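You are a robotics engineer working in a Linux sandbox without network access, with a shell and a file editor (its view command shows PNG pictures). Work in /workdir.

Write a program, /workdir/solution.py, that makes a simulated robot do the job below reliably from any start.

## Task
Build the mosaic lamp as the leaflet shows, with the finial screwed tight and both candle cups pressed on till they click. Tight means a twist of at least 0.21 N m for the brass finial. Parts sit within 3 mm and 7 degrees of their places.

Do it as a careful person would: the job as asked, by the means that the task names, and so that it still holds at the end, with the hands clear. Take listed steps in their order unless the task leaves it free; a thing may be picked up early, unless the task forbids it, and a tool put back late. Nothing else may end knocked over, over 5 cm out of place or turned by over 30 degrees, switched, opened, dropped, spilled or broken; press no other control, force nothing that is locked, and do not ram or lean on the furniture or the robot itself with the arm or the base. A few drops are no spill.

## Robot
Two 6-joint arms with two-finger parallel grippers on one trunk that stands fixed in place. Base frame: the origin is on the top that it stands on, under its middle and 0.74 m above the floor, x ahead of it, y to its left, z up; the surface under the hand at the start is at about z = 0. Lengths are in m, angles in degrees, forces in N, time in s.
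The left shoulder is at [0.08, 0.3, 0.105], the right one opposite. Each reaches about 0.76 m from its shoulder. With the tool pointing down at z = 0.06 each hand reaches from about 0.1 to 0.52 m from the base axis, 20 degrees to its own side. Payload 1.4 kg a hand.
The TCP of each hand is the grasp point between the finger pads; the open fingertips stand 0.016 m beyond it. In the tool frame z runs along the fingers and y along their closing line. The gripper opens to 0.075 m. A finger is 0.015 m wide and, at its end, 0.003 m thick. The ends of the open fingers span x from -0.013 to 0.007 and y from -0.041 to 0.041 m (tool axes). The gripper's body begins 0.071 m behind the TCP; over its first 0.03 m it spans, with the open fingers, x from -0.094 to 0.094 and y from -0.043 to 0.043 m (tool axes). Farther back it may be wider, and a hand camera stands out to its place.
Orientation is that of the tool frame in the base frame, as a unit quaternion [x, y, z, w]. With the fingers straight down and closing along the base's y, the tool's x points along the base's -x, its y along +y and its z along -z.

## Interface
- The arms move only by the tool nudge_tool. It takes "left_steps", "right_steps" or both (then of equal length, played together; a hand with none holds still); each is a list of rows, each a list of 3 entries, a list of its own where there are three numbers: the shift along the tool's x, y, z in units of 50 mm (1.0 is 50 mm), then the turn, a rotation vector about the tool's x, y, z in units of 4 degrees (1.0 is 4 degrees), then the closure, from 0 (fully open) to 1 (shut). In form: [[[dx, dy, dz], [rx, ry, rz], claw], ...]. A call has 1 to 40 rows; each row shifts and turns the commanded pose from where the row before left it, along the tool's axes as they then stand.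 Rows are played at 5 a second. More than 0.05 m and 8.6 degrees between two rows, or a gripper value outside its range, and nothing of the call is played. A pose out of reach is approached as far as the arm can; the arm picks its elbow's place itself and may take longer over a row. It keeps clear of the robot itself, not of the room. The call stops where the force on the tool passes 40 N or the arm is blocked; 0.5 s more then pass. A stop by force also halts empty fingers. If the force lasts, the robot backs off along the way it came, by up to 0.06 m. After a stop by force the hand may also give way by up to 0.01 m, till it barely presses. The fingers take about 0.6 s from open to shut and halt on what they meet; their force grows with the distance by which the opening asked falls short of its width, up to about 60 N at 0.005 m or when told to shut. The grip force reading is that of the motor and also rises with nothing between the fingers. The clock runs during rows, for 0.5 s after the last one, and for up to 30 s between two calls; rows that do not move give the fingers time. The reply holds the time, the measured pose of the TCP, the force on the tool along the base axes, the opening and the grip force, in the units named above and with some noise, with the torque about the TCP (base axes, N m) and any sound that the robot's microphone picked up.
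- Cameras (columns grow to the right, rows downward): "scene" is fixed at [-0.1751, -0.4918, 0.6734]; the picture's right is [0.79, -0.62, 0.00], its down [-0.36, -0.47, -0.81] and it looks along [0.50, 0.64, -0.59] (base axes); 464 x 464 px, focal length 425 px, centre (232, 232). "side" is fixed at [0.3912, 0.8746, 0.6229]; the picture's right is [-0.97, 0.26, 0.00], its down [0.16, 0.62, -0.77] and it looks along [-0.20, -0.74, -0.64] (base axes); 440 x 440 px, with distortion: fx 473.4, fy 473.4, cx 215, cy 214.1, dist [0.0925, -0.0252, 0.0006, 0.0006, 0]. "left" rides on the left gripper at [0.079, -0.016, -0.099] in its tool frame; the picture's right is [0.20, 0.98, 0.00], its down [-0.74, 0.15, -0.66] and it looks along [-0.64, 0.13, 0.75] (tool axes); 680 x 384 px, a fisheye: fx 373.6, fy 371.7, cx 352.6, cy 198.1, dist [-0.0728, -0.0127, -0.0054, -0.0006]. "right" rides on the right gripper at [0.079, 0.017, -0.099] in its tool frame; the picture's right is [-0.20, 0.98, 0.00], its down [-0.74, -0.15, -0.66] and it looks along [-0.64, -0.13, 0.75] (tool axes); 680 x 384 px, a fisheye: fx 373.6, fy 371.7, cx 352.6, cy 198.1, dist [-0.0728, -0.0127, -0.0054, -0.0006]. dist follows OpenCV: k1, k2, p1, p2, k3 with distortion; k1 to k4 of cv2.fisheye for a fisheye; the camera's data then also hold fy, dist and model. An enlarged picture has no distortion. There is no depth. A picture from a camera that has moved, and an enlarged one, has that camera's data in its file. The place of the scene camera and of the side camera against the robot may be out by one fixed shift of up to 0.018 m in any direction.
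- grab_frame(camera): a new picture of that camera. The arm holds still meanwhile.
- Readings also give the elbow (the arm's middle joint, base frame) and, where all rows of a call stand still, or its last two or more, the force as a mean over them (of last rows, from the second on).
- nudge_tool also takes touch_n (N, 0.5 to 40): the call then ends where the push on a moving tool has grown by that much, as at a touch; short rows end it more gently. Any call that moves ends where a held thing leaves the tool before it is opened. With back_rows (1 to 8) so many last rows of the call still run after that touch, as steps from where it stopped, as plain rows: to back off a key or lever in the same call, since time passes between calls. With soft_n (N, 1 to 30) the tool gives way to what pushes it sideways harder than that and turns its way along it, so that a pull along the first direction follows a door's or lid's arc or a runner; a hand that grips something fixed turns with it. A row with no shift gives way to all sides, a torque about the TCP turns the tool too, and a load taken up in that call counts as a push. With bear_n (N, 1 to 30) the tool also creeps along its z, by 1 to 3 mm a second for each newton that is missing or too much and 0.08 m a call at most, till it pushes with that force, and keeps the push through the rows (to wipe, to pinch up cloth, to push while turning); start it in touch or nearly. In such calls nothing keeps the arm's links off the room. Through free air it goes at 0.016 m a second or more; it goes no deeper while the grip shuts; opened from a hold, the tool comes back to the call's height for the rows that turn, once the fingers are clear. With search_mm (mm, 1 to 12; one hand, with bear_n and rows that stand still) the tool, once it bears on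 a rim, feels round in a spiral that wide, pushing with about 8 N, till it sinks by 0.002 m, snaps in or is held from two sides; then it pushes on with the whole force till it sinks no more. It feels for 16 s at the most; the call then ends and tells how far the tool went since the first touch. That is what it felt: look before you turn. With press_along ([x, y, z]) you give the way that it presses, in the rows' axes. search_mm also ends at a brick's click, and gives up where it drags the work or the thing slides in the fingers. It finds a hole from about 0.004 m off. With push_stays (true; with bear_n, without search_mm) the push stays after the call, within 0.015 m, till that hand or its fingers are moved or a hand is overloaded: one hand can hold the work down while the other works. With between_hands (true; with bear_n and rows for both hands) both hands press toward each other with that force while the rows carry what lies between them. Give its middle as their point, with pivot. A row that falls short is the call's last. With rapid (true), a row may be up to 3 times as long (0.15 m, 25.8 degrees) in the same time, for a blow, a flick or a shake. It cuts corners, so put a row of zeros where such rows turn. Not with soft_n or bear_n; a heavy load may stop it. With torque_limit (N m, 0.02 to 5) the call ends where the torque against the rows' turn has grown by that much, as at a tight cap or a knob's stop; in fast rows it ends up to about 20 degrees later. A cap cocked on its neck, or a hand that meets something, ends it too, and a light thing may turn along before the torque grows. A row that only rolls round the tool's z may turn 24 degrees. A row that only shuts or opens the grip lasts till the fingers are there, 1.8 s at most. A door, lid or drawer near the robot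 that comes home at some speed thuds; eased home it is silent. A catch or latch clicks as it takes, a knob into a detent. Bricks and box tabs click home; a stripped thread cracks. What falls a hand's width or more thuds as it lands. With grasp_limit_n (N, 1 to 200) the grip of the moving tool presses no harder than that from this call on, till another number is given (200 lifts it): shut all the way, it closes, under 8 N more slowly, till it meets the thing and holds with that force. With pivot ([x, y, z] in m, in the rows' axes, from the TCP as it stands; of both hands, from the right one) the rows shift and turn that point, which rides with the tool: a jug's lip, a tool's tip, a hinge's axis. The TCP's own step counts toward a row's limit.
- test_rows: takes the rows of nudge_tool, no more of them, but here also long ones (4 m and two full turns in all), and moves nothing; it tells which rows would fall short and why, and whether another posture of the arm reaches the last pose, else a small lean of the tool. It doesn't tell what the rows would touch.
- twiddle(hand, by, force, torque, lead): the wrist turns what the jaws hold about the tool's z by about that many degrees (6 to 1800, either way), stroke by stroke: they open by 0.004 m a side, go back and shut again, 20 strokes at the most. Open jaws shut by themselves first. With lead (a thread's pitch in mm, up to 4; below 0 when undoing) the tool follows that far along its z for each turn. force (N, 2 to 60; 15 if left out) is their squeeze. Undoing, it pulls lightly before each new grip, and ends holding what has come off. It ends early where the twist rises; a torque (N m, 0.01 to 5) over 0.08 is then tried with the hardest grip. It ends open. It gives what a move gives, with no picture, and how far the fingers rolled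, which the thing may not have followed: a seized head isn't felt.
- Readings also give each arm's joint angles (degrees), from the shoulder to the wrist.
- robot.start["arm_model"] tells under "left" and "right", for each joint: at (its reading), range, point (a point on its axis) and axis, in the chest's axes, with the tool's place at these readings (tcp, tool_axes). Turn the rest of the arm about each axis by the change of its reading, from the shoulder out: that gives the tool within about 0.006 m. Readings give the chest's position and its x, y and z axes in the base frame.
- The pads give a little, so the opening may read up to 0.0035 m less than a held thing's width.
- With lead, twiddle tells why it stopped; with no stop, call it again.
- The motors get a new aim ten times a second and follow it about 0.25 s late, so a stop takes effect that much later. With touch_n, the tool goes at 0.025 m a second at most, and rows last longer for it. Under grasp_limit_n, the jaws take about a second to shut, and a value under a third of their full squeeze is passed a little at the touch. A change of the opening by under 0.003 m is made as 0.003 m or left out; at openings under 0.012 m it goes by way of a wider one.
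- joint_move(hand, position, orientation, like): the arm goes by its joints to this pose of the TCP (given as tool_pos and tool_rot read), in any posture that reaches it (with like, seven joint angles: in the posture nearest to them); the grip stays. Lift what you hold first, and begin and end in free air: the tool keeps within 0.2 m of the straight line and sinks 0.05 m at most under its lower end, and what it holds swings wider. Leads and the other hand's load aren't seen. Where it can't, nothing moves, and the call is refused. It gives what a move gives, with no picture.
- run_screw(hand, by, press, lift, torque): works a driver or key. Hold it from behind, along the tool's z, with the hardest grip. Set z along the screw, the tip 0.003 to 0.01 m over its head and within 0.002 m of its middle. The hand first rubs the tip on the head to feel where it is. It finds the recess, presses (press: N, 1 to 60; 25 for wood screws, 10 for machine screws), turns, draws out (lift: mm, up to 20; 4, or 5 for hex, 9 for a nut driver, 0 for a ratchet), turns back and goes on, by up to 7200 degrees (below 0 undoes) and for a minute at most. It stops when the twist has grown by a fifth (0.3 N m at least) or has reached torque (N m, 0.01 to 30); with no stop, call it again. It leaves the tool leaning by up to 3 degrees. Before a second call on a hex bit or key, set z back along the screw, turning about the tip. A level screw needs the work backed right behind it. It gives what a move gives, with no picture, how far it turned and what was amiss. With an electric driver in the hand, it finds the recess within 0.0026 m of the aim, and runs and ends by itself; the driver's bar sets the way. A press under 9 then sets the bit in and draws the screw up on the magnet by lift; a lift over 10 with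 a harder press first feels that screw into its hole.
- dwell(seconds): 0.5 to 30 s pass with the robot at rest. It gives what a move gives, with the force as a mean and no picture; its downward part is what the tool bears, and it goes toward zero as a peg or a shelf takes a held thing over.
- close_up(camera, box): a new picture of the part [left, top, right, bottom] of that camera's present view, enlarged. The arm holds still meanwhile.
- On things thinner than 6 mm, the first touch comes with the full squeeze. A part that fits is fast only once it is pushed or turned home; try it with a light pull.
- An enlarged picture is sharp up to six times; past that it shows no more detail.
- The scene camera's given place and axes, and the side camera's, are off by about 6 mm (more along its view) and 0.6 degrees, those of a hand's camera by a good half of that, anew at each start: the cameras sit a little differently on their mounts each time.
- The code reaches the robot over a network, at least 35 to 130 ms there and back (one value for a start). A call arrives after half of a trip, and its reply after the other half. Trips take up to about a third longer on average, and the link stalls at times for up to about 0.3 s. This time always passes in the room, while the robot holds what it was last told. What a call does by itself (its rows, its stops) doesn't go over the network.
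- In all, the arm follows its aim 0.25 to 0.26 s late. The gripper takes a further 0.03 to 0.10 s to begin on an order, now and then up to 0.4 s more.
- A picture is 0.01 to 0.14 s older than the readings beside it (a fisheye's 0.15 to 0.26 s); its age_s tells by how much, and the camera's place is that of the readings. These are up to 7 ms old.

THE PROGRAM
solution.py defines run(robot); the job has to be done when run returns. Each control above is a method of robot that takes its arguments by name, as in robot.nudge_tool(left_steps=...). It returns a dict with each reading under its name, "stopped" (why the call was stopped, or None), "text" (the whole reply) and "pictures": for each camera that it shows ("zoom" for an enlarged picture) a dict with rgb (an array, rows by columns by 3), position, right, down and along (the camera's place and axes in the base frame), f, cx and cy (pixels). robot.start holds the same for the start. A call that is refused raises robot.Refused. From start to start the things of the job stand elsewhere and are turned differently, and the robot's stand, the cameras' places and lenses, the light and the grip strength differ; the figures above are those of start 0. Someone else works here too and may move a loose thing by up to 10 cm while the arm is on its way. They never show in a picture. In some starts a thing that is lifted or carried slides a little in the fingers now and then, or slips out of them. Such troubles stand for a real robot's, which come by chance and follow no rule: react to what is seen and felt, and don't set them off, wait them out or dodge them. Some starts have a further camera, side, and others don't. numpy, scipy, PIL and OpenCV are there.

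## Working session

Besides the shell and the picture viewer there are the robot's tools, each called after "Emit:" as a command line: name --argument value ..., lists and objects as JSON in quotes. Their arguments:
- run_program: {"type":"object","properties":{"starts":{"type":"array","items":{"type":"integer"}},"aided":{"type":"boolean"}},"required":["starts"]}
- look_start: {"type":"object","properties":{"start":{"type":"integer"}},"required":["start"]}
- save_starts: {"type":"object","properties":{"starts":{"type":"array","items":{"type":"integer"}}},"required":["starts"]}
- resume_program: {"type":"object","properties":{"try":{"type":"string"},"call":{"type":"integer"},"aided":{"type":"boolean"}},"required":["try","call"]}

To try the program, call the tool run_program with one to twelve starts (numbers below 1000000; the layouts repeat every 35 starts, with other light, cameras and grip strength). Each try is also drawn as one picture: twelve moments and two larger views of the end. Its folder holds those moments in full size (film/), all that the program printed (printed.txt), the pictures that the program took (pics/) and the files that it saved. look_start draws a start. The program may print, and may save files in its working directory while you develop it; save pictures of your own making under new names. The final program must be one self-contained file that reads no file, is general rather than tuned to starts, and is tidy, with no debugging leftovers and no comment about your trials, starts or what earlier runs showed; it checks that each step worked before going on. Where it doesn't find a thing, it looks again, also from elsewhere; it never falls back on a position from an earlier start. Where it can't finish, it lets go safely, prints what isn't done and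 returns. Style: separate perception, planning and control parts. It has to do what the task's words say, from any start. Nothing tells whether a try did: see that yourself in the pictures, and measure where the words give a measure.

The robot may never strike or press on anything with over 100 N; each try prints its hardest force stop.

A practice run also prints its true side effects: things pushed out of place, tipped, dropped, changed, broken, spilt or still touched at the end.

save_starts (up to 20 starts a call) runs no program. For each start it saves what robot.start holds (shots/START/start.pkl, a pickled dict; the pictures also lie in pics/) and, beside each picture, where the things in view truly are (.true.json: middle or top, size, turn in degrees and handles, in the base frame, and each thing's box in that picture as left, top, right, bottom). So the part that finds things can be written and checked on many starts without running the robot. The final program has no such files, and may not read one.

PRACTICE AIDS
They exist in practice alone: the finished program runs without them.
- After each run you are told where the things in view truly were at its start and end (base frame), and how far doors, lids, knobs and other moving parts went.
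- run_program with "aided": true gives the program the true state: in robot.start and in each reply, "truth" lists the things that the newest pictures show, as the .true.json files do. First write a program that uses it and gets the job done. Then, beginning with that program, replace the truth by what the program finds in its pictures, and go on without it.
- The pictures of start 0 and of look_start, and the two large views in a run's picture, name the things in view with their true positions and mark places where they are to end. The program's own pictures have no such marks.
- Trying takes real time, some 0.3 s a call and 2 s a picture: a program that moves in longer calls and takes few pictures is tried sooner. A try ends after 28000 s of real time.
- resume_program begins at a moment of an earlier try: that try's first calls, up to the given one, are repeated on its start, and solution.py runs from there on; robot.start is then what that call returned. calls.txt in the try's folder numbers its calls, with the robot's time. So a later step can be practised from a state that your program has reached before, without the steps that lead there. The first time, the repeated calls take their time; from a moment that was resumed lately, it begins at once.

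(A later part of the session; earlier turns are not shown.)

Emit:
run_program --starts '[1015,1016,1022,1030,1034,1041,1045,1046,1047,1049]'

```text
start 1015: the program ran to its end; ended at 1112 s after 570 calls; force stops 0; side effects: none; picture: runs/020_start1015/film.png
truly, at the start (base frame, m): brass bell middle [0.381, 0.508, 0.02], turned -87.0 degrees; blue eye bead middle [0.235, 0.42, 0.021], turned -87.0 degrees; brass collar middle [0.389, 0.348, 0.01], turned -87.0 degrees; two-armed bracket middle [0.321, 0.413, 0.016], turned -91.0 degrees; red bead middle [0.231, 0.505, 0.016], turned -87.0 degrees; votive candle middle [0.308, -0.03, 0.02], turned -90.0 degrees; mosaic shade middle [0.39, -0.03, 0.039], turned -90.0 degrees; votive candle middle [0.312, -0.099, 0.02], turned 174.0 degrees; mosaic shade middle [0.39, -0.14, 0.039], turned -90.0 degrees; brass finial middle [0.24, 0.34, 0.024], turned 93.0 degrees; candle cup middle [0.228, -0.03, 0.018], turned 90.0 degrees; candle cup middle [0.228, -0.14, 0.018], turned 90.0 degrees; orange napkin middle [0.369, -0.317, 0.018], its own corners [[0.377, -0.298, 0.001], [0.471, -0.343, 0.001], [0.281, -0.307, 0.04], [0.233, -0.303, 0.001]], 22% lying open; lamp foot middle [0.335, 0.18, 0.08], turned -90.0 degrees; green stem tray middle [0.31, 0.429, 0.007], turned -87.0 degrees; lamp leaflet middle [0.575, 0.172, 0.133], turned -94.0 degrees
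truly, at the end (base frame, m): brass bell middle [0.335, 0.179, 0.046], turned 79.0 degrees; blue eye bead middle [0.335, 0.181, 0.079], turned 93.0 degrees; brass collar middle [0.335, 0.179, 0.102], turned -121.0 degrees; two-armed bracket middle [0.335, 0.18, 0.12], turned 90.0 degrees; red bead middle [0.335, 0.179, 0.136], turned 163.0 degrees; votive candle middle [0.333, 0.1, 0.153], turned -99.0 degrees; mosaic shade middle [0.335, 0.1, 0.175], turned -116.0 degrees; votive candle middle [0.334, 0.26, 0.153], turned -145.0 degrees; mosaic shade middle [0.336, 0.259, 0.175], turned -49.0 degrees; brass finial middle [0.335, 0.18, 0.167], turned -11.0 degrees; candle cup middle [0.335, 0.26, 0.133], turned 92.0 degrees; candle cup middle [0.334, 0.1, 0.133], turned 88.0 degrees; green stem tray middle [0.31, 0.429, 0.007], turned -87.0 degrees; orange napkin middle [0.369, -0.317, 0.018], its own corners [[0.377, -0.298, 0.001], [0.471, -0.343, 0.001], [0.281, -0.307, 0.04], [0.233, -0.303, 0.001]], 22% lying open; lamp foot middle [0.335, 0.18, 0.08], turned -90.0 degrees; yellow t-shirt middle [0.385, 0.684, 0.035], its own corners (two of the hem, then the upper outer ends) [[0.406, 0.594, 0.014], [0.419, 0.679, 0.002], [0.457, 0.754, 0.001], [0.295, 0.645, 0.004]], the middle of its top edge [0.344, 0.77, 0.004], 22% lying open
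Attempt 1 at the bell failed: the bell is not where it was.
Attempt 1 at the candle failed: the candle does not go down.
The lamp is built.

start 1016: the program ran to its end; ended at 1023 s after 503 calls; force stops 0; side effects: none; picture: runs/020_start1016/film.png
truly, at the start (base frame, m): brass bell middle [0.385, 0.52, 0.02], turned -90.0 degrees; blue eye bead middle [0.235, 0.44, 0.021], turned -90.0 degrees; brass collar middle [0.385, 0.36, 0.01], turned -90.0 degrees; two-armed bracket middle [0.31, 0.445, 0.016], turned -90.0 degrees; red bead middle [0.235, 0.525, 0.016], turned -90.0 degrees; votive candle middle [0.29, -0.034, 0.02], turned -92.0 degrees; mosaic shade middle [0.372, -0.038, 0.039], turned -92.0 degrees; votive candle middle [0.285, -0.144, 0.02], turned -92.0 degrees; mosaic shade middle [0.367, -0.148, 0.039], turned -92.0 degrees; brass finial middle [0.235, 0.36, 0.024], turned 90.0 degrees; candle cup middle [0.21, -0.031, 0.018], turned 88.0 degrees; candle cup middle [0.206, -0.141, 0.018], turned 88.0 degrees; orange napkin middle [0.369, -0.317, 0.018], its own corners [[0.377, -0.298, 0.001], [0.471, -0.343, 0.001], [0.281, -0.307, 0.04], [0.233, -0.303, 0.001]], 22% lying open; lamp foot middle [0.335, 0.18, 0.08], turned -90.0 degrees; lamp leaflet middle [0.57, 0.205, 0.133], turned -86.0 degrees; green stem tray middle [0.31, 0.445, 0.007], turned -90.0 degrees
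truly, at the end (base frame, m): brass bell middle [0.334, 0.18, 0.046], turned 101.0 degrees; blue eye bead middle [0.335, 0.179, 0.079], turned -160.0 degrees; brass collar middle [0.336, 0.18, 0.102], turned -120.0 degrees; two-armed bracket middle [0.335, 0.18, 0.12], turned 92.0 degrees; red bead middle [0.334, 0.179, 0.136], turned -179.0 degrees; votive candle middle [0.332, 0.259, 0.153], turned -90.0 degrees; mosaic shade middle [0.337, 0.1, 0.175], turned -100.0 degrees; votive candle middle [0.336, 0.101, 0.153], turned -80.0 degrees; mosaic shade middle [0.332, 0.26, 0.175], turned -39.0 degrees; brass finial middle [0.335, 0.18, 0.167], turned 79.0 degrees; candle cup middle [0.333, 0.26, 0.133], turned 80.0 degrees; candle cup middle [0.337, 0.1, 0.133], turned 90.0 degrees; green stem tray middle [0.31, 0.445, 0.007], turned -90.0 degrees; orange napkin middle [0.369, -0.317, 0.018], its own corners [[0.377, -0.298, 0.001], [0.471, -0.343, 0.001], [0.281, -0.307, 0.04], [0.233, -0.303, 0.001]], 22% lying open; lamp foot middle [0.335, 0.18, 0.08], turned -90.0 degrees; yellow t-shirt middle [0.385, 0.684, 0.035], its own corners (two of the hem, then the upper outer ends) [[0.406, 0.594, 0.014], [0.419, 0.679, 0.002], [0.457, 0.754, 0.001], [0.295, 0.645, 0.004]], the middle of its top edge [0.344, 0.77, 0.004], 22% lying open
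The lamp is built.

start 1022: the program ran to its end; ended at 1018 s after 511 calls; force stops 0; side effects: none; picture: runs/020_start1022/film.png
truly, at the start (base frame, m): brass bell middle [0.385, 0.52, 0.02], turned -90.0 degrees; blue eye bead middle [0.235, 0.44, 0.021], turned -90.0 degrees; brass collar middle [0.385, 0.36, 0.01], turned -90.0 degrees; two-armed bracket middle [0.31, 0.445, 0.016], turned -90.0 degrees; red bead middle [0.235, 0.525, 0.016], turned -90.0 degrees; votive candle middle [0.303, -0.038, 0.02], turned -90.0 degrees; mosaic shade middle [0.385, -0.039, 0.039], turned -90.0 degrees; votive candle middle [0.289, -0.09, 0.02], turned -177.0 degrees; mosaic shade middle [0.384, -0.149, 0.039], turned -90.0 degrees; brass finial middle [0.235, 0.36, 0.024], turned 90.0 degrees; candle cup middle [0.223, -0.038, 0.018], turned 90.0 degrees; candle cup middle [0.222, -0.148, 0.018], turned 90.0 degrees; orange napkin middle [0.369, -0.317, 0.018], its own corners [[0.377, -0.298, 0.001], [0.471, -0.343, 0.001], [0.281, -0.307, 0.04], [0.233, -0.303, 0.001]], 22% lying open; lamp foot middle [0.335, 0.18, 0.08], turned -90.0 degrees; green stem tray middle [0.31, 0.445, 0.007], turned -90.0 degrees; lamp leaflet middle [0.551, 0.152, 0.133], turned -91.0 degrees
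truly, at the end (base frame, m): brass bell middle [0.334, 0.18, 0.046], turned 106.0 degrees; blue eye bead middle [0.335, 0.18, 0.079], turned 90.0 degrees; brass collar middle [0.335, 0.179, 0.102], turned -120.0 degrees; two-armed bracket middle [0.335, 0.18, 0.12], turned 90.0 degrees; red bead middle [0.334, 0.179, 0.136], turned 176.0 degrees; votive candle middle [0.334, 0.26, 0.153], turned -90.0 degrees; mosaic shade middle [0.334, 0.101, 0.175], turned -100.0 degrees; votive candle middle [0.334, 0.1, 0.153], turned -96.0 degrees; mosaic shade middle [0.336, 0.26, 0.175], turned -50.0 degrees; brass finial middle [0.335, 0.18, 0.167], turned -25.0 degrees; candle cup middle [0.335, 0.26, 0.133], turned 91.0 degrees; candle cup middle [0.334, 0.1, 0.133], turned 140.0 degrees; green stem tray middle [0.31, 0.445, 0.007], turned -90.0 degrees; orange napkin middle [0.369, -0.317, 0.018], its own corners [[0.377, -0.298, 0.001], [0.471, -0.343, 0.001], [0.281, -0.307, 0.04], [0.233, -0.303, 0.001]], 22% lying open; lamp foot middle [0.335, 0.18, 0.08], turned -90.0 degrees; yellow t-shirt middle [0.385, 0.684, 0.035], its own corners (two of the hem, then the upper outer ends) [[0.406, 0.594, 0.014], [0.419, 0.679, 0.002], [0.457, 0.754, 0.001], [0.295, 0.645, 0.004]], the middle of its top edge [0.344, 0.77, 0.004], 22% lying open
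The lamp is built.

start 1030: the program ran to its end; ended at 1141 s after 584 calls; force stops 0; side effects: none; picture: runs/020_start1030/film.png
truly, at the start (base frame, m): brass bell middle [0.335, 0.27, 0.02], turned -90.0 degrees; blue eye bead middle [0.185, 0.19, 0.021], turned -90.0 degrees; brass collar middle [0.335, 0.11, 0.01], turned -90.0 degrees; two-armed bracket middle [0.26, 0.195, 0.016], turned -90.0 degrees; red bead middle [0.185, 0.275, 0.016], turned -90.0 degrees; votive candle middle [0.261, -0.316, 0.02], turned 26.0 degrees; mosaic shade middle [0.342, -0.275, 0.039], turned -89.0 degrees; votive candle middle [0.253, -0.38, 0.02], turned -69.0 degrees; mosaic shade middle [0.344, -0.385, 0.039], turned -89.0 degrees; brass finial middle [0.185, 0.11, 0.024], turned 90.0 degrees; candle cup middle [0.18, -0.277, 0.018], turned 91.0 degrees; candle cup middle [0.182, -0.387, 0.018], turned 91.0 degrees; yellow t-shirt middle [0.335, 0.434, 0.035], its own corners (two of the hem, then the upper outer ends) [[0.356, 0.344, 0.014], [0.369, 0.429, 0.002], [0.407, 0.504, 0.001], [0.245, 0.395, 0.004]], the middle of its top edge [0.294, 0.52, 0.004], 22% lying open; green shade tray middle [0.263, -0.331, 0.007], turned -89.0 degrees; green stem tray middle [0.26, 0.195, 0.007], turned -90.0 degrees; lamp leaflet middle [0.513, -0.105, 0.133], turned -91.0 degrees
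truly, at the end (base frame, m): brass bell middle [0.284, -0.069, 0.046], turned -136.0 degrees; blue eye bead middle [0.286, -0.07, 0.079], turned 116.0 degrees; brass collar middle [0.285, -0.071, 0.102], turned -82.0 degrees; two-armed bracket middle [0.285, -0.07, 0.12], turned -91.0 degrees; red bead middle [0.284, -0.071, 0.136], turned -134.0 degrees; votive candle middle [0.261, -0.316, 0.02], turned 26.0 degrees; mosaic shade middle [0.342, -0.275, 0.039], turned -89.0 degrees; votive candle middle [0.253, -0.38, 0.02], turned -69.0 degrees; mosaic shade middle [0.344, -0.385, 0.039], turned -89.0 degrees; brass finial middle [0.285, -0.07, 0.167], turned 43.0 degrees; candle cup middle [0.18, -0.277, 0.018], turned 91.0 degrees; candle cup middle [0.284, -0.15, 0.133], turned 120.0 degrees; green shade tray middle [0.263, -0.331, 0.007], turned -89.0 degrees; yellow t-shirt middle [0.335, 0.434, 0.035], its own corners (two of the hem, then the upper outer ends) [[0.356, 0.344, 0.014], [0.369, 0.429, 0.002], [0.407, 0.504, 0.001], [0.245, 0.395, 0.004]], the middle of its top edge [0.294, 0.52, 0.004], 22% lying open; orange napkin middle [0.319, -0.567, 0.018], its own corners [[0.327, -0.548, 0.001], [0.421, -0.593, 0.001], [0.231, -0.557, 0.04], [0.183, -0.553, 0.001]], 22% lying open; green stem tray middle [0.26, 0.195, 0.007], turned -90.0 degrees
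Attempt 1 at the bell failed: the part slipped out of the fingers.
Attempt 1 at the red bead failed: the right arm was stopped on its way.
Attempt 2 at the red bead failed: the part slipped out of the fingers.
Attempt 1 at the cup failed: the cup does not sit in the fingers as it should.
Attempt 2 at the cup failed: the cup does not sit in the fingers as it should.
Attempt 1 at the cup failed: no hand can reach the cup.
Attempt 2 at the cup failed: no hand can reach the cup.
Attempt 3 at the cup failed: no hand can reach the cup.
Attempt 4 at the cup failed: no hand can reach the cup.
Attempt 5 at the cup failed: no hand can reach the cup.
Attempt 6 at the cup failed: no hand can reach the cup.
Attempt 7 at the cup failed: no hand can reach the cup.
Attempt 8 at the cup failed: no hand can reach the cup.
Stopped, as the cup cannot be built in.  Not built in: cup, candle, candle, shade, shade.

start 1034: the program ran to its end; ended at 1006 s after 511 calls; force stops 0; side effects: none; picture: runs/020_start1034/film.png
truly, at the start (base frame, m): brass bell middle [0.385, 0.52, 0.02], turned -90.0 degrees; blue eye bead middle [0.235, 0.44, 0.021], turned -90.0 degrees; brass collar middle [0.385, 0.36, 0.01], turned -90.0 degrees; two-armed bracket middle [0.31, 0.445, 0.016], turned -90.0 degrees; red bead middle [0.235, 0.525, 0.016], turned -90.0 degrees; votive candle middle [0.303, -0.028, 0.02], turned -91.0 degrees; mosaic shade middle [0.385, -0.03, 0.039], turned -91.0 degrees; votive candle middle [0.297, -0.096, 0.02], turned -37.0 degrees; mosaic shade middle [0.383, -0.14, 0.039], turned -91.0 degrees; brass finial middle [0.235, 0.36, 0.024], turned 90.0 degrees; candle cup middle [0.223, -0.027, 0.018], turned 89.0 degrees; candle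 cup middle [0.221, -0.137, 0.018], turned 89.0 degrees; orange napkin middle [0.369, -0.317, 0.018], its own corners [[0.377, -0.298, 0.001], [0.471, -0.343, 0.001], [0.281, -0.307, 0.04], [0.233, -0.303, 0.001]], 22% lying open; lamp foot middle [0.335, 0.18, 0.08], turned -90.0 degrees; green stem tray middle [0.31, 0.445, 0.007], turned -90.0 degrees; lamp leaflet middle [0.551, 0.126, 0.133], turned -90.0 degrees
truly, at the end (base frame, m): brass bell middle [0.335, 0.179, 0.046], turned -149.0 degrees; blue eye bead middle [0.334, 0.18, 0.079], turned -161.0 degrees; brass collar middle [0.335, 0.179, 0.102], turned -120.0 degrees; two-armed bracket middle [0.335, 0.18, 0.12], turned 91.0 degrees; red bead middle [0.334, 0.18, 0.136], turned 171.0 degrees; votive candle middle [0.336, 0.101, 0.153], turned -90.0 degrees; mosaic shade middle [0.336, 0.1, 0.175], turned -110.0 degrees; votive candle middle [0.333, 0.26, 0.153], turned 5.0 degrees; mosaic shade middle [0.335, 0.26, 0.175], turned -49.0 degrees; brass finial middle [0.335, 0.18, 0.167], turned -14.0 degrees; candle cup middle [0.334, 0.26, 0.133], turned 91.0 degrees; candle cup middle [0.336, 0.1, 0.133], turned 99.0 degrees; green stem tray middle [0.31, 0.445, 0.007], turned -90.0 degrees; orange napkin middle [0.369, -0.317, 0.018], its own corners [[0.377, -0.298, 0.001], [0.471, -0.343, 0.001], [0.281, -0.307, 0.04], [0.233, -0.303, 0.001]], 22% lying open; lamp foot middle [0.335, 0.18, 0.08], turned -90.0 degrees; yellow t-shirt middle [0.385, 0.684, 0.035], its own corners (two of the hem, then the upper outer ends) [[0.406, 0.594, 0.014], [0.419, 0.679, 0.002], [0.457, 0.754, 0.001], [0.295, 0.645, 0.004]], the middle of its top edge [0.344, 0.77, 0.004], 22% lying open
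The lamp is built.

start 1041: the program ran to its end; ended at 1015 s after 541 calls; force stops 0; side effects: none; picture: runs/020_start1041/film.png
truly, at the start (base frame, m): brass bell middle [0.335, 0.27, 0.02], turned -90.0 degrees; blue eye bead middle [0.185, 0.19, 0.021], turned -90.0 degrees; brass collar middle [0.335, 0.11, 0.01], turned -90.0 degrees; two-armed bracket middle [0.261, 0.218, 0.016], turned -86.0 degrees; red bead middle [0.185, 0.275, 0.016], turned -90.0 degrees; votive candle middle [0.265, -0.307, 0.02], turned -94.0 degrees; mosaic shade middle [0.329, -0.272, 0.039], turned -89.0 degrees; votive candle middle [0.262, -0.387, 0.02], turned -122.0 degrees; mosaic shade middle [0.331, -0.382, 0.039], turned -89.0 degrees; brass finial middle [0.185, 0.11, 0.024], turned 90.0 degrees; candle cup middle [0.167, -0.275, 0.018], turned 91.0 degrees; candle cup middle [0.169, -0.385, 0.018], turned 91.0 degrees; yellow t-shirt middle [0.335, 0.434, 0.035], its own corners (two of the hem, then the upper outer ends) [[0.356, 0.344, 0.014], [0.369, 0.429, 0.002], [0.407, 0.504, 0.001], [0.245, 0.395, 0.004]], the middle of its top edge [0.294, 0.52, 0.004], 22% lying open; green shade tray middle [0.25, -0.328, 0.007], turned -89.0 degrees; green stem tray middle [0.26, 0.195, 0.007], turned -90.0 degrees; lamp leaflet middle [0.504, -0.055, 0.133], turned -91.0 degrees
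truly, at the end (base frame, m): brass bell middle [0.284, -0.069, 0.046], turned -179.0 degrees; blue eye bead middle [0.284, -0.07, 0.079], turned -98.0 degrees; brass collar middle [0.284, -0.07, 0.102], turned -110.0 degrees; two-armed bracket middle [0.285, -0.07, 0.12], turned -90.0 degrees; red bead middle [0.285, -0.07, 0.136], turned 37.0 degrees; votive candle middle [0.284, -0.15, 0.153], turned -102.0 degrees; mosaic shade middle [0.284, 0.009, 0.175], turned -57.0 degrees; votive candle middle [0.284, 0.009, 0.153], turned -52.0 degrees; mosaic shade middle [0.284, -0.15, 0.175], turned -4.0 degrees; brass finial middle [0.285, -0.07, 0.167], turned 42.0 degrees; candle cup middle [0.285, -0.15, 0.133], turned -81.0 degrees; candle cup middle [0.285, 0.01, 0.133], turned -118.0 degrees; yellow t-shirt middle [0.335, 0.434, 0.035], its own corners (two of the hem, then the upper outer ends) [[0.356, 0.344, 0.014], [0.369, 0.429, 0.002], [0.407, 0.504, 0.001], [0.245, 0.395, 0.004]], the middle of its top edge [0.294, 0.52, 0.004], 22% lying open; green shade tray middle [0.25, -0.328, 0.007], turned -89.0 degrees; orange napkin middle [0.319, -0.567, 0.018], its own corners [[0.327, -0.548, 0.001], [0.421, -0.593, 0.001], [0.231, -0.557, 0.04], [0.183, -0.553, 0.001]], 22% lying open; green stem tray middle [0.26, 0.195, 0.007], turned -90.0 degrees
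The lamp is built.

start 1045: the program ran to its end; ended at 1010 s after 547 calls; force stops 0; side effects: none; picture: runs/020_start1045/film.png
truly, at the start (base frame, m): brass bell middle [0.335, 0.27, 0.02], turned -90.0 degrees; blue eye bead middle [0.185, 0.19, 0.021], turned -90.0 degrees; brass collar middle [0.335, 0.11, 0.01], turned -90.0 degrees; two-armed bracket middle [0.26, 0.195, 0.016], turned -90.0 degrees; red bead middle [0.185, 0.275, 0.016], turned -90.0 degrees; votive candle middle [0.26, -0.281, 0.02], turned 153.0 degrees; mosaic shade middle [0.327, -0.278, 0.039], turned -87.0 degrees; votive candle middle [0.251, -0.392, 0.02], turned -87.0 degrees; mosaic shade middle [0.333, -0.388, 0.039], turned -87.0 degrees; brass finial middle [0.185, 0.11, 0.024], turned 90.0 degrees; candle cup middle [0.166, -0.286, 0.018], turned 93.0 degrees; candle cup middle [0.171, -0.396, 0.018], turned 93.0 degrees; yellow t-shirt middle [0.335, 0.434, 0.035], its own corners (two of the hem, then the upper outer ends) [[0.356, 0.344, 0.014], [0.369, 0.429, 0.002], [0.407, 0.504, 0.001], [0.245, 0.395, 0.004]], the middle of its top edge [0.294, 0.52, 0.004], 22% lying open; green shade tray middle [0.25, -0.337, 0.007], turned -87.0 degrees; green stem tray middle [0.26, 0.195, 0.007], turned -90.0 degrees; lamp foot middle [0.285, -0.07, 0.08], turned -90.0 degrees
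truly, at the end (base frame, m): brass bell middle [0.284, -0.07, 0.046], turned -169.0 degrees; blue eye bead middle [0.286, -0.07, 0.079], turned -130.0 degrees; brass collar middle [0.286, -0.07, 0.102], turned -100.0 degrees; two-armed bracket middle [0.285, -0.07, 0.12], turned -90.0 degrees; red bead middle [0.286, -0.07, 0.136], turned -120.0 degrees; votive candle middle [0.284, -0.15, 0.153], turned -166.0 degrees; mosaic shade middle [0.284, 0.01, 0.175], turned -57.0 degrees; votive candle middle [0.284, 0.009, 0.153], turned -27.0 degrees; mosaic shade middle [0.284, -0.149, 0.175], turned -6.0 degrees; brass finial middle [0.285, -0.07, 0.167], turned 36.0 degrees; candle cup middle [0.285, -0.15, 0.133], turned -27.0 degrees; candle cup middle [0.285, 0.01, 0.133], turned -116.0 degrees; green shade tray middle [0.25, -0.337, 0.007], turned -87.0 degrees; yellow t-shirt middle [0.335, 0.434, 0.035], its own corners (two of the hem, then the upper outer ends) [[0.356, 0.344, 0.014], [0.369, 0.429, 0.002], [0.407, 0.504, 0.001], [0.245, 0.395, 0.004]], the middle of its top edge [0.294, 0.52, 0.004], 22% lying open; orange napkin middle [0.319, -0.567, 0.018], its own corners [[0.327, -0.548, 0.001], [0.421, -0.593, 0.001], [0.231, -0.557, 0.04], [0.183, -0.553, 0.001]], 22% lying open; green stem tray middle [0.26, 0.195, 0.007], turned -90.0 degrees
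The lamp is built.

start 1046: the program ran to its end; ended at 1019 s after 554 calls; force stops 0; side effects: none; picture: runs/020_start1046/film.png
truly, at the start (base frame, m): brass bell middle [0.335, 0.27, 0.02], turned -90.0 degrees; blue eye bead middle [0.185, 0.19, 0.021], turned -90.0 degrees; brass collar middle [0.335, 0.11, 0.01], turned -90.0 degrees; two-armed bracket middle [0.26, 0.195, 0.016], turned -90.0 degrees; red bead middle [0.185, 0.275, 0.016], turned -90.0 degrees; votive candle middle [0.258, -0.28, 0.02], turned -90.0 degrees; mosaic shade middle [0.34, -0.28, 0.039], turned -90.0 degrees; votive candle middle [0.263, -0.356, 0.02], turned 83.0 degrees; mosaic shade middle [0.34, -0.39, 0.039], turned -90.0 degrees; brass finial middle [0.185, 0.11, 0.024], turned 90.0 degrees; candle cup middle [0.178, -0.28, 0.018], turned 90.0 degrees; candle cup middle [0.178, -0.39, 0.018], turned 90.0 degrees; yellow t-shirt middle [0.335, 0.434, 0.035], its own corners (two of the hem, then the upper outer ends) [[0.356, 0.344, 0.014], [0.369, 0.429, 0.002], [0.407, 0.504, 0.001], [0.245, 0.395, 0.004]], the middle of its top edge [0.294, 0.52, 0.004], 22% lying open; green shade tray middle [0.26, -0.335, 0.007], turned -90.0 degrees; green stem tray middle [0.26, 0.195, 0.007], turned -90.0 degrees; lamp foot middle [0.285, -0.07, 0.08], turned -90.0 degrees
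truly, at the end (base frame, m): brass bell middle [0.285, -0.069, 0.046], turned -156.0 degrees; blue eye bead middle [0.285, -0.07, 0.079], turned -130.0 degrees; brass collar middle [0.286, -0.07, 0.102], turned -69.0 degrees; two-armed bracket middle [0.285, -0.07, 0.12], turned -90.0 degrees; red bead middle [0.285, -0.071, 0.136], turned -120.0 degrees; votive candle middle [0.283, 0.01, 0.153], turned 11.0 degrees; mosaic shade middle [0.283, 0.01, 0.175], turned -69.0 degrees; votive candle middle [0.285, -0.15, 0.153], turned 153.0 degrees; mosaic shade middle [0.284, -0.15, 0.175], turned -6.0 degrees; brass finial middle [0.285, -0.07, 0.167], turned 44.0 degrees; candle cup middle [0.285, -0.15, 0.133], turned -84.0 degrees; candle cup middle [0.284, 0.01, 0.133], turned -117.0 degrees; green shade tray middle [0.26, -0.335, 0.007], turned -90.0 degrees; yellow t-shirt middle [0.335, 0.434, 0.035], its own corners (two of the hem, then the upper outer ends) [[0.356, 0.344, 0.014], [0.369, 0.429, 0.002], [0.407, 0.504, 0.001], [0.245, 0.395, 0.004]], the middle of its top edge [0.294, 0.52, 0.004], 22% lying open; orange napkin middle [0.319, -0.567, 0.018], its own corners [[0.327, -0.548, 0.001], [0.421, -0.593, 0.001], [0.231, -0.557, 0.04], [0.183, -0.553, 0.001]], 22% lying open; green stem tray middle [0.26, 0.195, 0.007], turned -90.0 degrees
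The lamp is built.

start 1047: the program ran to its end; ended at 1029 s after 566 calls; force stops 0; side effects: none; picture: runs/020_start1047/film.png
truly, at the start (base frame, m): brass bell middle [0.335, 0.27, 0.02], turned -90.0 degrees; blue eye bead middle [0.185, 0.19, 0.021], turned -90.0 degrees; brass collar middle [0.335, 0.11, 0.01], turned -90.0 degrees; two-armed bracket middle [0.26, 0.195, 0.016], turned -90.0 degrees; red bead middle [0.185, 0.275, 0.016], turned -90.0 degrees; votive candle middle [0.24, -0.312, 0.02], turned 91.0 degrees; mosaic shade middle [0.33, -0.285, 0.039], turned -92.0 degrees; votive candle middle [0.245, -0.393, 0.02], turned -92.0 degrees; mosaic shade middle [0.327, -0.395, 0.039], turned -92.0 degrees; brass finial middle [0.185, 0.11, 0.024], turned 90.0 degrees; candle cup middle [0.168, -0.28, 0.018], turned 88.0 degrees; candle cup middle [0.165, -0.39, 0.018], turned 88.0 degrees; yellow t-shirt middle [0.335, 0.434, 0.035], its own corners (two of the hem, then the upper outer ends) [[0.356, 0.344, 0.014], [0.369, 0.429, 0.002], [0.407, 0.504, 0.001], [0.245, 0.395, 0.004]], the middle of its top edge [0.294, 0.52, 0.004], 22% lying open; green shade tray middle [0.249, -0.338, 0.007], turned -92.0 degrees; green stem tray middle [0.26, 0.195, 0.007], turned -90.0 degrees; lamp foot middle [0.285, -0.07, 0.08], turned -90.0 degrees
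truly, at the end (base frame, m): brass bell middle [0.284, -0.07, 0.046], turned -169.0 degrees; blue eye bead middle [0.285, -0.07, 0.079], turned 10.0 degrees; brass collar middle [0.284, -0.07, 0.102], turned -129.0 degrees; two-armed bracket middle [0.285, -0.07, 0.12], turned -90.0 degrees; red bead middle [0.285, -0.071, 0.136], turned 49.0 degrees; votive candle middle [0.284, -0.15, 0.153], turned 72.0 degrees; mosaic shade middle [0.284, 0.011, 0.175], turned -60.0 degrees; votive candle middle [0.284, 0.009, 0.153], turned -31.0 degrees; mosaic shade middle [0.284, -0.15, 0.175], turned -10.0 degrees; brass finial middle [0.285, -0.07, 0.167], turned 50.0 degrees; candle cup middle [0.285, -0.15, 0.133], turned -70.0 degrees; candle cup middle [0.285, 0.01, 0.133], turned 130.0 degrees; green shade tray middle [0.249, -0.338, 0.007], turned -92.0 degrees; yellow t-shirt middle [0.335, 0.434, 0.035], its own corners (two of the hem, then the upper outer ends) [[0.356, 0.344, 0.014], [0.369, 0.429, 0.002], [0.407, 0.504, 0.001], [0.245, 0.395, 0.004]], the middle of its top edge [0.294, 0.52, 0.004], 22% lying open; orange napkin middle [0.319, -0.567, 0.018], its own corners [[0.327, -0.548, 0.001], [0.421, -0.593, 0.001], [0.231, -0.557, 0.04], [0.183, -0.553, 0.001]], 22% lying open; green stem tray middle [0.26, 0.195, 0.007], turned -90.0 degrees
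Attempt 1 at the collar failed: the collar is not where it was.
The lamp is built.

start 1049: the program ran to its end; ended at 987 s after 529 calls; force stops 0; side effects: none; picture: runs/020_start1049/film.png
truly, at the start (base frame, m): brass bell middle [0.335, 0.27, 0.02], turned -90.0 degrees; blue eye bead middle [0.185, 0.19, 0.021], turned -90.0 degrees; brass collar middle [0.335, 0.11, 0.01], turned -90.0 degrees; two-armed bracket middle [0.26, 0.195, 0.016], turned -90.0 degrees; red bead middle [0.185, 0.275, 0.016], turned -90.0 degrees; votive candle middle [0.273, -0.288, 0.02], turned -104.0 degrees; mosaic shade middle [0.35, -0.259, 0.039], turned -92.0 degrees; votive candle middle [0.262, -0.353, 0.02], turned 79.0 degrees; mosaic shade middle [0.346, -0.368, 0.039], turned -92.0 degrees; brass finial middle [0.185, 0.11, 0.024], turned 90.0 degrees; candle cup middle [0.188, -0.252, 0.018], turned 88.0 degrees; candle cup middle [0.184, -0.362, 0.018], turned 88.0 degrees; yellow t-shirt middle [0.335, 0.434, 0.035], its own corners (two of the hem, then the upper outer ends) [[0.356, 0.344, 0.014], [0.369, 0.429, 0.002], [0.407, 0.504, 0.001], [0.245, 0.395, 0.004]], the middle of its top edge [0.294, 0.52, 0.004], 22% lying open; green shade tray middle [0.268, -0.31, 0.007], turned -92.0 degrees; green stem tray middle [0.26, 0.195, 0.007], turned -90.0 degrees; lamp foot middle [0.285, -0.07, 0.08], turned -90.0 degrees
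truly, at the end (base frame, m): brass bell middle [0.284, -0.07, 0.046], turned 171.0 degrees; blue eye bead middle [0.285, -0.069, 0.079], turned 120.0 degrees; brass collar middle [0.286, -0.07, 0.102], turned -99.0 degrees; two-armed bracket middle [0.285, -0.07, 0.12], turned -91.0 degrees; red bead middle [0.285, -0.07, 0.136], turned 60.0 degrees; votive candle middle [0.285, 0.01, 0.153], turned -73.0 degrees; mosaic shade middle [0.283, -0.15, 0.175], turned -51.0 degrees; votive candle middle [0.283, -0.15, 0.153], turned 90.0 degrees; mosaic shade middle [0.284, 0.01, 0.175], turned -31.0 degrees; brass finial middle [0.285, -0.07, 0.167], turned 38.0 degrees; candle cup middle [0.286, 0.01, 0.133], turned 179.0 degrees; candle cup middle [0.284, -0.15, 0.133], turned 120.0 degrees; yellow t-shirt middle [0.335, 0.434, 0.035], its own corners (two of the hem, then the upper outer ends) [[0.356, 0.344, 0.014], [0.369, 0.429, 0.002], [0.407, 0.504, 0.001], [0.245, 0.395, 0.004]], the middle of its top edge [0.294, 0.52, 0.004], 22% lying open; green shade tray middle [0.268, -0.31, 0.007], turned -92.0 degrees; orange napkin middle [0.319, -0.567, 0.018], its own corners [[0.327, -0.548, 0.001], [0.421, -0.593, 0.001], [0.231, -0.557, 0.04], [0.183, -0.553, 0.001]], 22% lying open; green stem tray middle [0.26, 0.195, 0.007], turned -90.0 degrees
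Attempt 1 at the bracket failed: the bracket is not where it was.
The lamp is built.
```

```bash
cd /workdir && wc -l src/* && cat src/80_job*
```

```text
    24 src/00_head.py
   142 src/10_geometry.py
   151 src/20_shapes.py
    80 src/21_parts.py
   188 src/30_vision.py
    91 src/31_search.py
   157 src/35_map.py
   304 src/38_scene.py
   343 src/50_plan.py
   199 src/60_control.py
   155 src/65_skills.py
   447 src/80_job.py
  2281 total
# ======================================================================================
# The job
# ======================================================================================

ATTEMPTS = 8
BRACKET_LEAD = 0.6 * DEG      # tightening the finial drags the bracket round by about this


class Job:
    def __init__(self, robot):
        self.scene = Scene(KINDS)
        reply = robot.dwell(seconds=1.0)
        self.arms = {hand: Arm(robot, hand, self.scene.estimate, reply) for hand in HANDS}
        self.arm = self.arms["left"]      # the arm at work; the other one keeps out of its way
        self.tried = []                   # the tool poses of all grasps so far
        self.missed = set()               # parts that have been searched for in vain
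        self.trusted = {self.scene.foot}  # parts that need not show while one is put on them

    # ---- getting about ----

    def go(self, hand, joints):
        """Brings an arm to a posture over whatever is in the way, the other arm parked."""
        for other in self.arms.values():
            if other.hand != hand:
                self.park(other)
        self.arm = self.arms[hand]
        self.travel(self.arm, joints)

    def travel(self, arm, joints):
        load = apply(arm.grip, arm.part.shape.hull) if arm.part else None
        route = Room(self.scene).route(arm.hand, arm.aim, joints, Body(arm.opening, load))
        if route is None:
            dev_say("NOWAY", arm.hand, arm.aim / DEG, joints / DEG)  #DEV
            raise NoWay(f"the {arm.hand} arm has no free way")
        arm.view, arm.trim = None, arm.trim / 2
        arm.follow(route, 0.025 if arm.part else 0.04)

    def park(self, arm):
        if abs(arm.aim - posture(arm.hand, PARKED)).max() > 3 * DEG:
            self.travel(arm, posture(arm.hand, PARKED))

    def hover(self, hand, tool, height=0.0):
        joints = self.scene.estimate.joints(hand, moved(tool, UP * height))
        if joint_room(joints) < -DEG:
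            raise Trouble(f"a pose is out of the {hand} arm's reach")
        self.go(hand, joints)

    def tour(self, outlooks):
        """Goes to those hands' postures that there is a free way to, giving the arm at each."""
        for hand, joints in outlooks:
            if not self.arms[hand].clears_body(self.scene.estimate.tool(hand, joints), 0):
                continue
            try:
                self.go(hand, joints)
            except NoWay:
                continue
            yield self.arm

    # ---- finding the parts ----

    def scan(self, parts, height):
        """Looks for parts from where the arm is, checking each find in a close-up."""
        scene, look = self.scene, self.arm.look()
        scene.calibrate(look)
        missing = set()
        for part in sorted(parts, key=lambda part: -part.shape.radius):
            if part.kind in missing or not scene.is_wanted(look, part):
                continue
            if not any(scene.confirm(self.arm.look(apply(at, part.shape.hull)), part, at, height)
                       for at in scene.candidates(look, part)):
                missing.add(part.kind)
        return look

    def survey(self):
        """Looks the table over with both hands, finding the parts and calibrating the arms."""
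        scene, looks = self.scene, []
        for hand in HANDS:
            outlooks = [(hand, posture(hand, degrees)) for degrees in SURVEY]
            for number, arm in enumerate(self.tour(outlooks)):
                if number < 3:
                    scene.calibrate_fingers(arm.look(), arm.opening)
                looks.append(self.scan(scene.parts, 0.5 * MM))
        for look in looks:
            scene.calibrate(look)
        for part in scene.known():
            if sum(part in look.sighted for look in looks) < 2:
                part.mark = part.home = None
        scene.work_area = [scene.place(part)[:3, 3] for part in scene.known()]
        dev_scene(self)  #DEV
        for part in scene.parts:
            if not part.mark:
                self.search(part)

    def search(self, part):
        """Looks for a part from where the arm is, and then from all over."""
        scene, part.mark = self.scene, None
        may_have_fallen = part.home and part is not scene.foot and not part.shape.turn_period
        outlooks = plan_search(Room(scene), self.arm.hand, part.last_place)
        for _ in chain([self.arm], self.tour(outlooks)):
            look = self.scan([part], 3 * MM)
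            if may_have_fallen:
                self.examine(look, part)
            if part.mark and self.is_real(part):
                scene.work_area.append(scene.place(part)[:3, 3])
                dev_say("found", part.kind, apply(scene.place(part), part.shape.middle) / MM, tilt_of(scene.place(part)) / DEG, dev_truth(part.kind, scene.place(part)))  #DEV
                return
            part.mark = None
        failure = DeadEnd if part in self.missed else Trouble
        self.missed.add(part)
        raise failure(f"the {part.kind} is nowhere to be seen")

    def examine(self, look, part):
        """Where a look seems to show a part, makes out from several sides how it stands or lies."""
        scene, shape = self.scene, part.shape
        points = [apply(scene.place(part), shape.middle)] if part.mark else []
        around, part.mark = SIDES * np.hypot(shape.radius, shape.height / 2), None
        for point in points or scene.fallen_places(look, part):
            if poses := scene.fallen_poses(self.arm.look(point + around), part, point):
                point = apply(poses[0], shape.middle)
                scene.obstacles.append(point + around)
                looks = list(self.close_ups(point + around))
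                scene.obstacles.pop()
                poses += [at for look in looks[1:] for at in scene.fallen_poses(look, part, point)]
                return scene.settle(looks, part, poses)

    def is_real(self, part):
        """Checks from elsewhere that a find beyond the other parts is not a mere drawing."""
        room, at = Room(self.scene), self.scene.place(part)
        return room.contains(at[:3, 3]) or any(
            self.scene.follow(arm.look(apply(at, part.shape.hull)), part, 2 * MM)
            for arm in self.tour(islice(plan_views(room, at[:3, 3], WIDE_VIEW), 2)))

    def close_ups(self, points):
        """Gives close-ups of points: from where the arm is if it sees them, then from elsewhere."""
        if self.arm.sees(points):
            yield self.arm.look(points)
        for arm in self.tour(plan_views(Room(self.scene), points.mean(0), CLOSE_VIEW)):
            self.scene.calibrate(arm.look())
            yield arm.look(points)

    def find_lamp(self):
        """Finds the foot anew, and with it all that is built on it."""
        self.search(self.scene.foot)
        for step in STEPS:
            if self.scene.parts[step.part].built_in:
                self.assume_seated(step, 2 * MM, MM, 0.5 * DEG)

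    def assume_seated(self, step, *sigmas):
        """Starts a built-in part's place afresh from that of its base; its turn stays."""
        part = self.scene.parts[step.part]
        seat = pose(self.target(step)[:3, 3], UP * yaw_of(self.scene.place(part)))
        self.scene.assume(part, seat, *sigmas)

    def measure_stem(self):
        """Finds how the square stem is turned, as the mean of what several looks show."""
        shoulder = self.scene.place(self.scene.foot) @ pose(UP * SHOULDER_HEIGHT)
        looks = self.close_ups(apply(shoulder, SHOULDER.solids[0].hull))
        scores, yaws = np.reshape([self.scene.measure_stem(look) for look in looks], (-1, 2)).T
        if scores.max(initial=0) < GOOD_SCORE:
            raise Trouble("the square stem is not to be made out")
        self.scene.stem_yaw = np.angle(scores ** 8 @ np.exp(4j * yaws)) / 4

    def target(self, step):
        """The upright pose in which a step's part is to rest."""
        base = self.scene.place(self.scene.parts[step.base])
        return pose(apply(base, np.array([step.x, 0, step.entry]) * MM) - UP * step.rise,
                    UP * (self.scene.stem_yaw + 90 * DEG + BRACKET_LEAD))

    # ---- taking a part ----

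    def take(self, part, hand, tool, height):
        """Grasps a part with the tool at this pose, after a last look from a height above."""
        scene, expected = self.scene, self.scene.place(part)
        self.tried.append(tool)
        self.hover(hand, tool, height)
        arm = self.arm
        if not scene.follow(arm.look(apply(expected, part.shape.hull)), part, 4 * MM):
            part.mark = None
            raise Trouble(f"the {part.kind} is not where it was")
        tool = scene.place(part) @ inverse(expected) @ tool
        arm.open(clear_opening(part.kind))
        arm.sink(moved(tool, UP * 4 * MM), 2)
        arm.glide(tool, 3 * MM)
        if height_over(arm, tool) > 2.5 * MM:
            arm.glide(moved(tool, -UP * 3 * MM), 3 * MM)
        if height_over(arm, tool) > 4 * MM:
            scene.obstacles.append(beside_fingertips(tool, arm.opening))
            raise Trouble(f"the fingers met something beside the {part.kind}")
        arm.shut(HOLDS[part.kind].force)
        grip, part.mark = inverse(arm.tool) @ scene.place(part), None
        dev_say("shut", arm.opening, difference(arm.tool, tool) * DEV_UNITS)  #DEV
        if abs(arm.opening - HOLDS[part.kind].width * MM + 2 * MM) > 5 * MM:
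            raise Trouble(f"the fingers did not close on the {part.kind}")
        grip[1, 3] = 0
        arm.part, arm.grip = part, grip

    def choose(self, part, tilts, source, lift, target, rise):
        """The best plan (see plan_transfers) that the robot can follow, if possible with a
        grasp unlike those tried before; None if there is none."""
        def was_tried(plan):
            return any(length(difference(plan.pick, tool) / ([0.015] * 3 + [15 * DEG] * 3)) < 1
                       for tool in self.tried)

        plans = plan_transfers(Room(self.scene, part), part.kind, tilts, source, lift, target, rise)
        return next((plan for plan in sorted(plans, key=was_tried)
                     if self.arms[plan.hand].clears_body(plan.pick, lift)), None)

    def take_anyhow(self, part, height, *tilt_choices):
        """Grasps a part in the easiest way, with no regard to where it goes."""
        at = self.scene.place(part)
        for tilts in tilt_choices:
            if plan := self.choose(part, tilts, at, height, at, height):
                dev_say("anyhow", part.kind, *plan.dbg)  #DEV
                return self.take(part, plan.hand, plan.pick, height)
        raise Trouble(f"no hand can reach the {part.kind}")

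    def plan(self, step, source):
        part, target = self.scene.parts[step.part], self.target(step)
        return self.choose(part, tilts_for(part.kind), source, PICK_HOVER, target, step.hover)

    def set_aside(self, step):
        """Sets the held part down where a part has stood, and from where it can be built in."""
        scene, arm, part = self.scene, self.arm, self.arm.part
        spots = plan_setting_down(Room(scene), arm.hand, part.kind, arm.grip,
                                  scene.free_spots(part))
        if not spots:
            raise Trouble(f"there is no room to set the {part.kind} down")
        spot = next((at for at in spots if self.plan(step, part.shape.standing(at))), spots[0])
        dev_say("aside", spot[:3, 3] / MM, tilt_of(spot) / DEG)  #DEV
        self.hover(arm.hand, spot @ inverse(arm.grip), SET_HOVER)
        arm.sink(moved(spot, UP * 0.012), 2)
        lower(arm, moved(spot, -UP * 2 * MM))
        scene.assume(part, part.shape.standing(arm.pose), 2 * MM, 1.5 * MM, 0.3 * DEG)
        part.last_place = spot[:3, 3]
        self.let_go(PICK_HOVER)

    def fetch(self, step):
        """Brings a step's part from the table to above its place, changing grip if need be."""
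        scene, part = self.scene, self.scene.parts[step.part]
        for _ in range(4):
            if plan := self.plan(step, scene.place(part)):
                break
            was_lying = tilt_of(scene.place(part)) > STANDING_TILT
            self.take_anyhow(part, PICK_HOVER, *ANY_TILTS)
            self.arm.rise(PICK_HOVER)
            self.set_aside(step)
            if was_lying:
                self.search(part)
        else:
            raise Trouble(f"no hand can bring the {part.kind} to its place")
        dev_say("plan", part.kind, *plan.dbg)  #DEV
        self.take(part, plan.hand, plan.pick, PICK_HOVER)
        self.arm.rise(PICK_HOVER)
        self.hover(plan.hand, plan.place, step.hover)

    # ---- putting it in its place ----

    def line_up(self, step):
        """Looks at the held part above its base, to learn just where the two are."""
        scene, arm, part = self.scene, self.arm, self.arm.part
        base = scene.parts[step.base]
        before = self.target(step)  #DEV
        if base.kind == "bracket":
            self.assume_seated(step.base_step, 0.5 * MM, 0.4 * MM, 0.2 * DEG)
        overview = arm.look()
        scene.calibrate(overview)
        look = arm.look(np.vstack([apply(at, part.shape.solids[0].hull)
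                                   for at in (arm.pose, self.target(step))]))
        grip = scene.measure_grip(look, part, arm.grip)
        if grip is None:
            raise Trouble(f"the {part.kind} does not sit in the fingers as it should")
        dev_say("grip", difference(grip, arm.grip) * DEV_UNITS, "opening", arm.opening)  #DEV
        arm.grip = grip
        scene.follow(look, base, MM)
        dev_say("base", base in look.sighted, [p.kind for p in overview.sighted if p.built_in], (self.target(step) - before)[:3, 3] / MM, "from foot", (self.target(step) - scene.place(scene.foot))[:3, 3] / MM)  #DEV
        sighted = overview.sighted | look.sighted
        if base not in sighted | self.trusted or not any(seen.built_in for seen in sighted):
            raise Trouble(f"the {base.kind} is not where it was")

    def seat(self, step):
        """The step's target, turned as nearly like the held part as its shape allows."""
        target, held = self.target(step), self.arm.pose
        period = self.arm.part.shape.turn_period
        turn = wrap(yaw_of(target) - yaw_of(held), period) if period else 0
        return pose(target[:3, 3], UP * (yaw_of(held) + turn))

    def join(self, step):
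        """Brings the held part home, from above its place or from part of the way."""
        arm, kind = self.arm, self.arm.part.kind
        if height_over(arm, self.target(step)) > step.rise + 5 * MM:
            self.line_up(step)
            arm.sink(moved(self.seat(step), UP * (step.rise + 3 * MM)), 4)
            dev_say("above", difference(arm.pose, moved(self.seat(step), UP * (step.rise + 3 * MM))) * DEV_UNITS)  #DEV
        seat, arm.heard = self.seat(step), ""
        slide_on(arm, moved(seat, UP * LOOSE_HEIGHT.get(kind, 0)))
        if kind == "cup":
            press_home(arm, seat)
        elif kind == "finial":
            screwing = Screwing(arm, seat, turning_range(
                Room(self.scene), arm.hand, seat, arm.grip, step.rise, clear_opening(kind)))
            screwing.run_down()
            screwing.tighten()

    def let_go(self, rise):
        """Opens the fingers and draws the hand straight up."""
        if self.arm.part:
            self.arm.release()
        self.arm.rise(rise)
        self.arm.open(OPEN)

    def find_on_lamp(self, step, height=0.0, sigma=4 * MM):
        """Looks for a step's part about this high over its seat; a second look follows
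        where the first one leaves a doubt.  Tells whether it rests in its place."""
        scene, part = self.scene, self.scene.parts[step.part]
        guess, sightings = moved(self.target(step), UP * height), 0
        scene.assume(part, guess, 1.2 * MM, sigma, 3 * DEG)
        for look in self.close_ups(apply(guess, part.shape.hull)):
            sightings += scene.follow(look, part, 2 * MM)
            scene.calibrate(look)
            dev_say("placed", sightings, difference(scene.place(part), self.target(step)) * DEV_UNITS, dev_truth(part.kind, guess))  #DEV
            if sightings == 2 or sightings and self.is_seated(step):
                break
        if not sightings:
            part.mark = None
        return self.is_seated(step)

    def is_seated(self, step):
        part = self.scene.parts[step.part]
        if not part.mark:
            return False
        at = inverse(self.target(step)) @ self.scene.place(part)
        return length(at[:2, 3]) < 4 * MM and abs(at[2, 3]) < 2.8 * MM and tilt_of(at) < 4.5 * DEG

    def leave(self, step):
        """Lets go of the part on the lamp; tells whether it rests in its place."""
        height = height_over(self.arm, self.target(step))
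        self.let_go(step.hover - height)
        if height > 2 * SEATED:
            return self.find_on_lamp(step, height)
        return self.find_on_lamp(step, sigma=MM)

    def true_up(self, step):
        """Turns the bracket to the middle of its play on the square stem."""
        part = self.scene.parts[step.part]
        for _ in range(2):
            skew = wrap(yaw_of(self.scene.place(part)) - yaw_of(self.target(step)), np.pi)
            if abs(skew) > 1.3 * DEG:
                self.take_anyhow(part, step.hover, TILTS)
                self.arm.glide(under_part(self.arm, self.seat(step)))
                if not self.leave(step):
                    raise Trouble(f"the {part.kind} did not stay in its place")

    # ---- a step as a whole ----

    def build(self, step):
        """One attempt at a step, from wherever its part is now."""
        scene, part = self.scene, self.scene.parts[step.part]
        if not scene.foot.mark:
            self.find_lamp()
        if not self.arm.part:
            if self.is_seated(step) and part.kind != "finial":
                return
            if part.kind == "bracket":
                self.measure_stem()
            if not part.mark:
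                self.search(part)
            if part in scene.on_table():
                self.fetch(step)
            else:
                height = max(step.hover - (scene.place(part) - self.target(step))[2, 3], SET_HOVER)
                self.take_anyhow(part, height, tilts_for(part.kind))
                draw_off(self.arm, height)
        self.join(step)
        if not self.leave(step):
            raise Trouble(f"the {part.kind} does not rest in its place")
        if part.kind == "bracket":
            self.true_up(step)

    def recover(self, step, afresh):
        """Gets clear after a failed attempt.  With afresh, a held part goes back on the table."""
        arm, part = self.arm, self.scene.parts[step.part]
        offset = (arm.pose - self.target(step))[:3, 3] if self.scene.foot.mark else np.ones(3)
        is_over_lamp = length(offset[:2]) < 0.03
        if arm.part and arm.closure < 1:
            arm.release()
        if not arm.part:
            if arm.closure:
                arm.open(clear_opening(part.kind))
                self.let_go(step.hover + HOLDS[part.kind].pinch * MM - offset[2]
                            if is_over_lamp else PICK_HOVER)
            if (is_over_lamp or afresh) and self.scene.foot.mark and not part.mark:
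                self.find_on_lamp(step)
        elif is_over_lamp and not draw_off(arm, step.hover - offset[2]):
            self.leave(step)
        elif afresh or not is_over_lamp:
            self.set_aside(step)
            self.search(part)
            self.find_lamp()
            if step.base_step:
                self.recheck(step.base_step)

    def recheck(self, step):
        """Makes sure that an earlier step still holds, and does it again if it doesn't."""
        part = self.scene.parts[step.part]
        part.built_in = self.find_on_lamp(step)
        if not part.built_in:
            self.carry_out(step)
        self.trusted.add(part)

    def carry_out(self, step):
        for attempt in range(ATTEMPTS):
            try:
                if attempt:
                    self.recover(step, afresh=attempt % 2 == 0)
                self.build(step)
                self.scene.parts[step.part].built_in = True
                return
            except Trouble as trouble:
                print(f"Attempt {attempt + 1} at the {KINDS[step.part]} failed: {trouble}.")
                dev_say("TROUBLE", trouble, dev_truth(KINDS[step.part], self.arm.tool))  #DEV
        self.recover(step, afresh=True)
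        raise DeadEnd(f"the {KINDS[step.part]} cannot be built in")

    def withdraw(self):
        """Brings the hands clear; what is still held is first set down where it is."""
        if self.arm.part:
            lower(self.arm, moved(self.arm.pose, -UP * self.arm.pose[2, 3]))
            self.let_go(PICK_HOVER)
        for arm in self.arms.values():
            self.park(arm)


def run(robot):
    job = Job(robot)
    try:
        job.survey()
        for step in STEPS:
            dev_checkpoint(job, step)  #DEV
            job.carry_out(step)
        print("The lamp is built.")
    except (Trouble, DeadEnd) as trouble:
        missing = ", ".join(part.kind for part in job.scene.parts if not part.built_in)
        print(f"Stopped, as {trouble}.  Not built in: {missing}.")
    try:
        job.withdraw()
    except Trouble as trouble:
        print(f"The hands are not parked, as {trouble}.")
```

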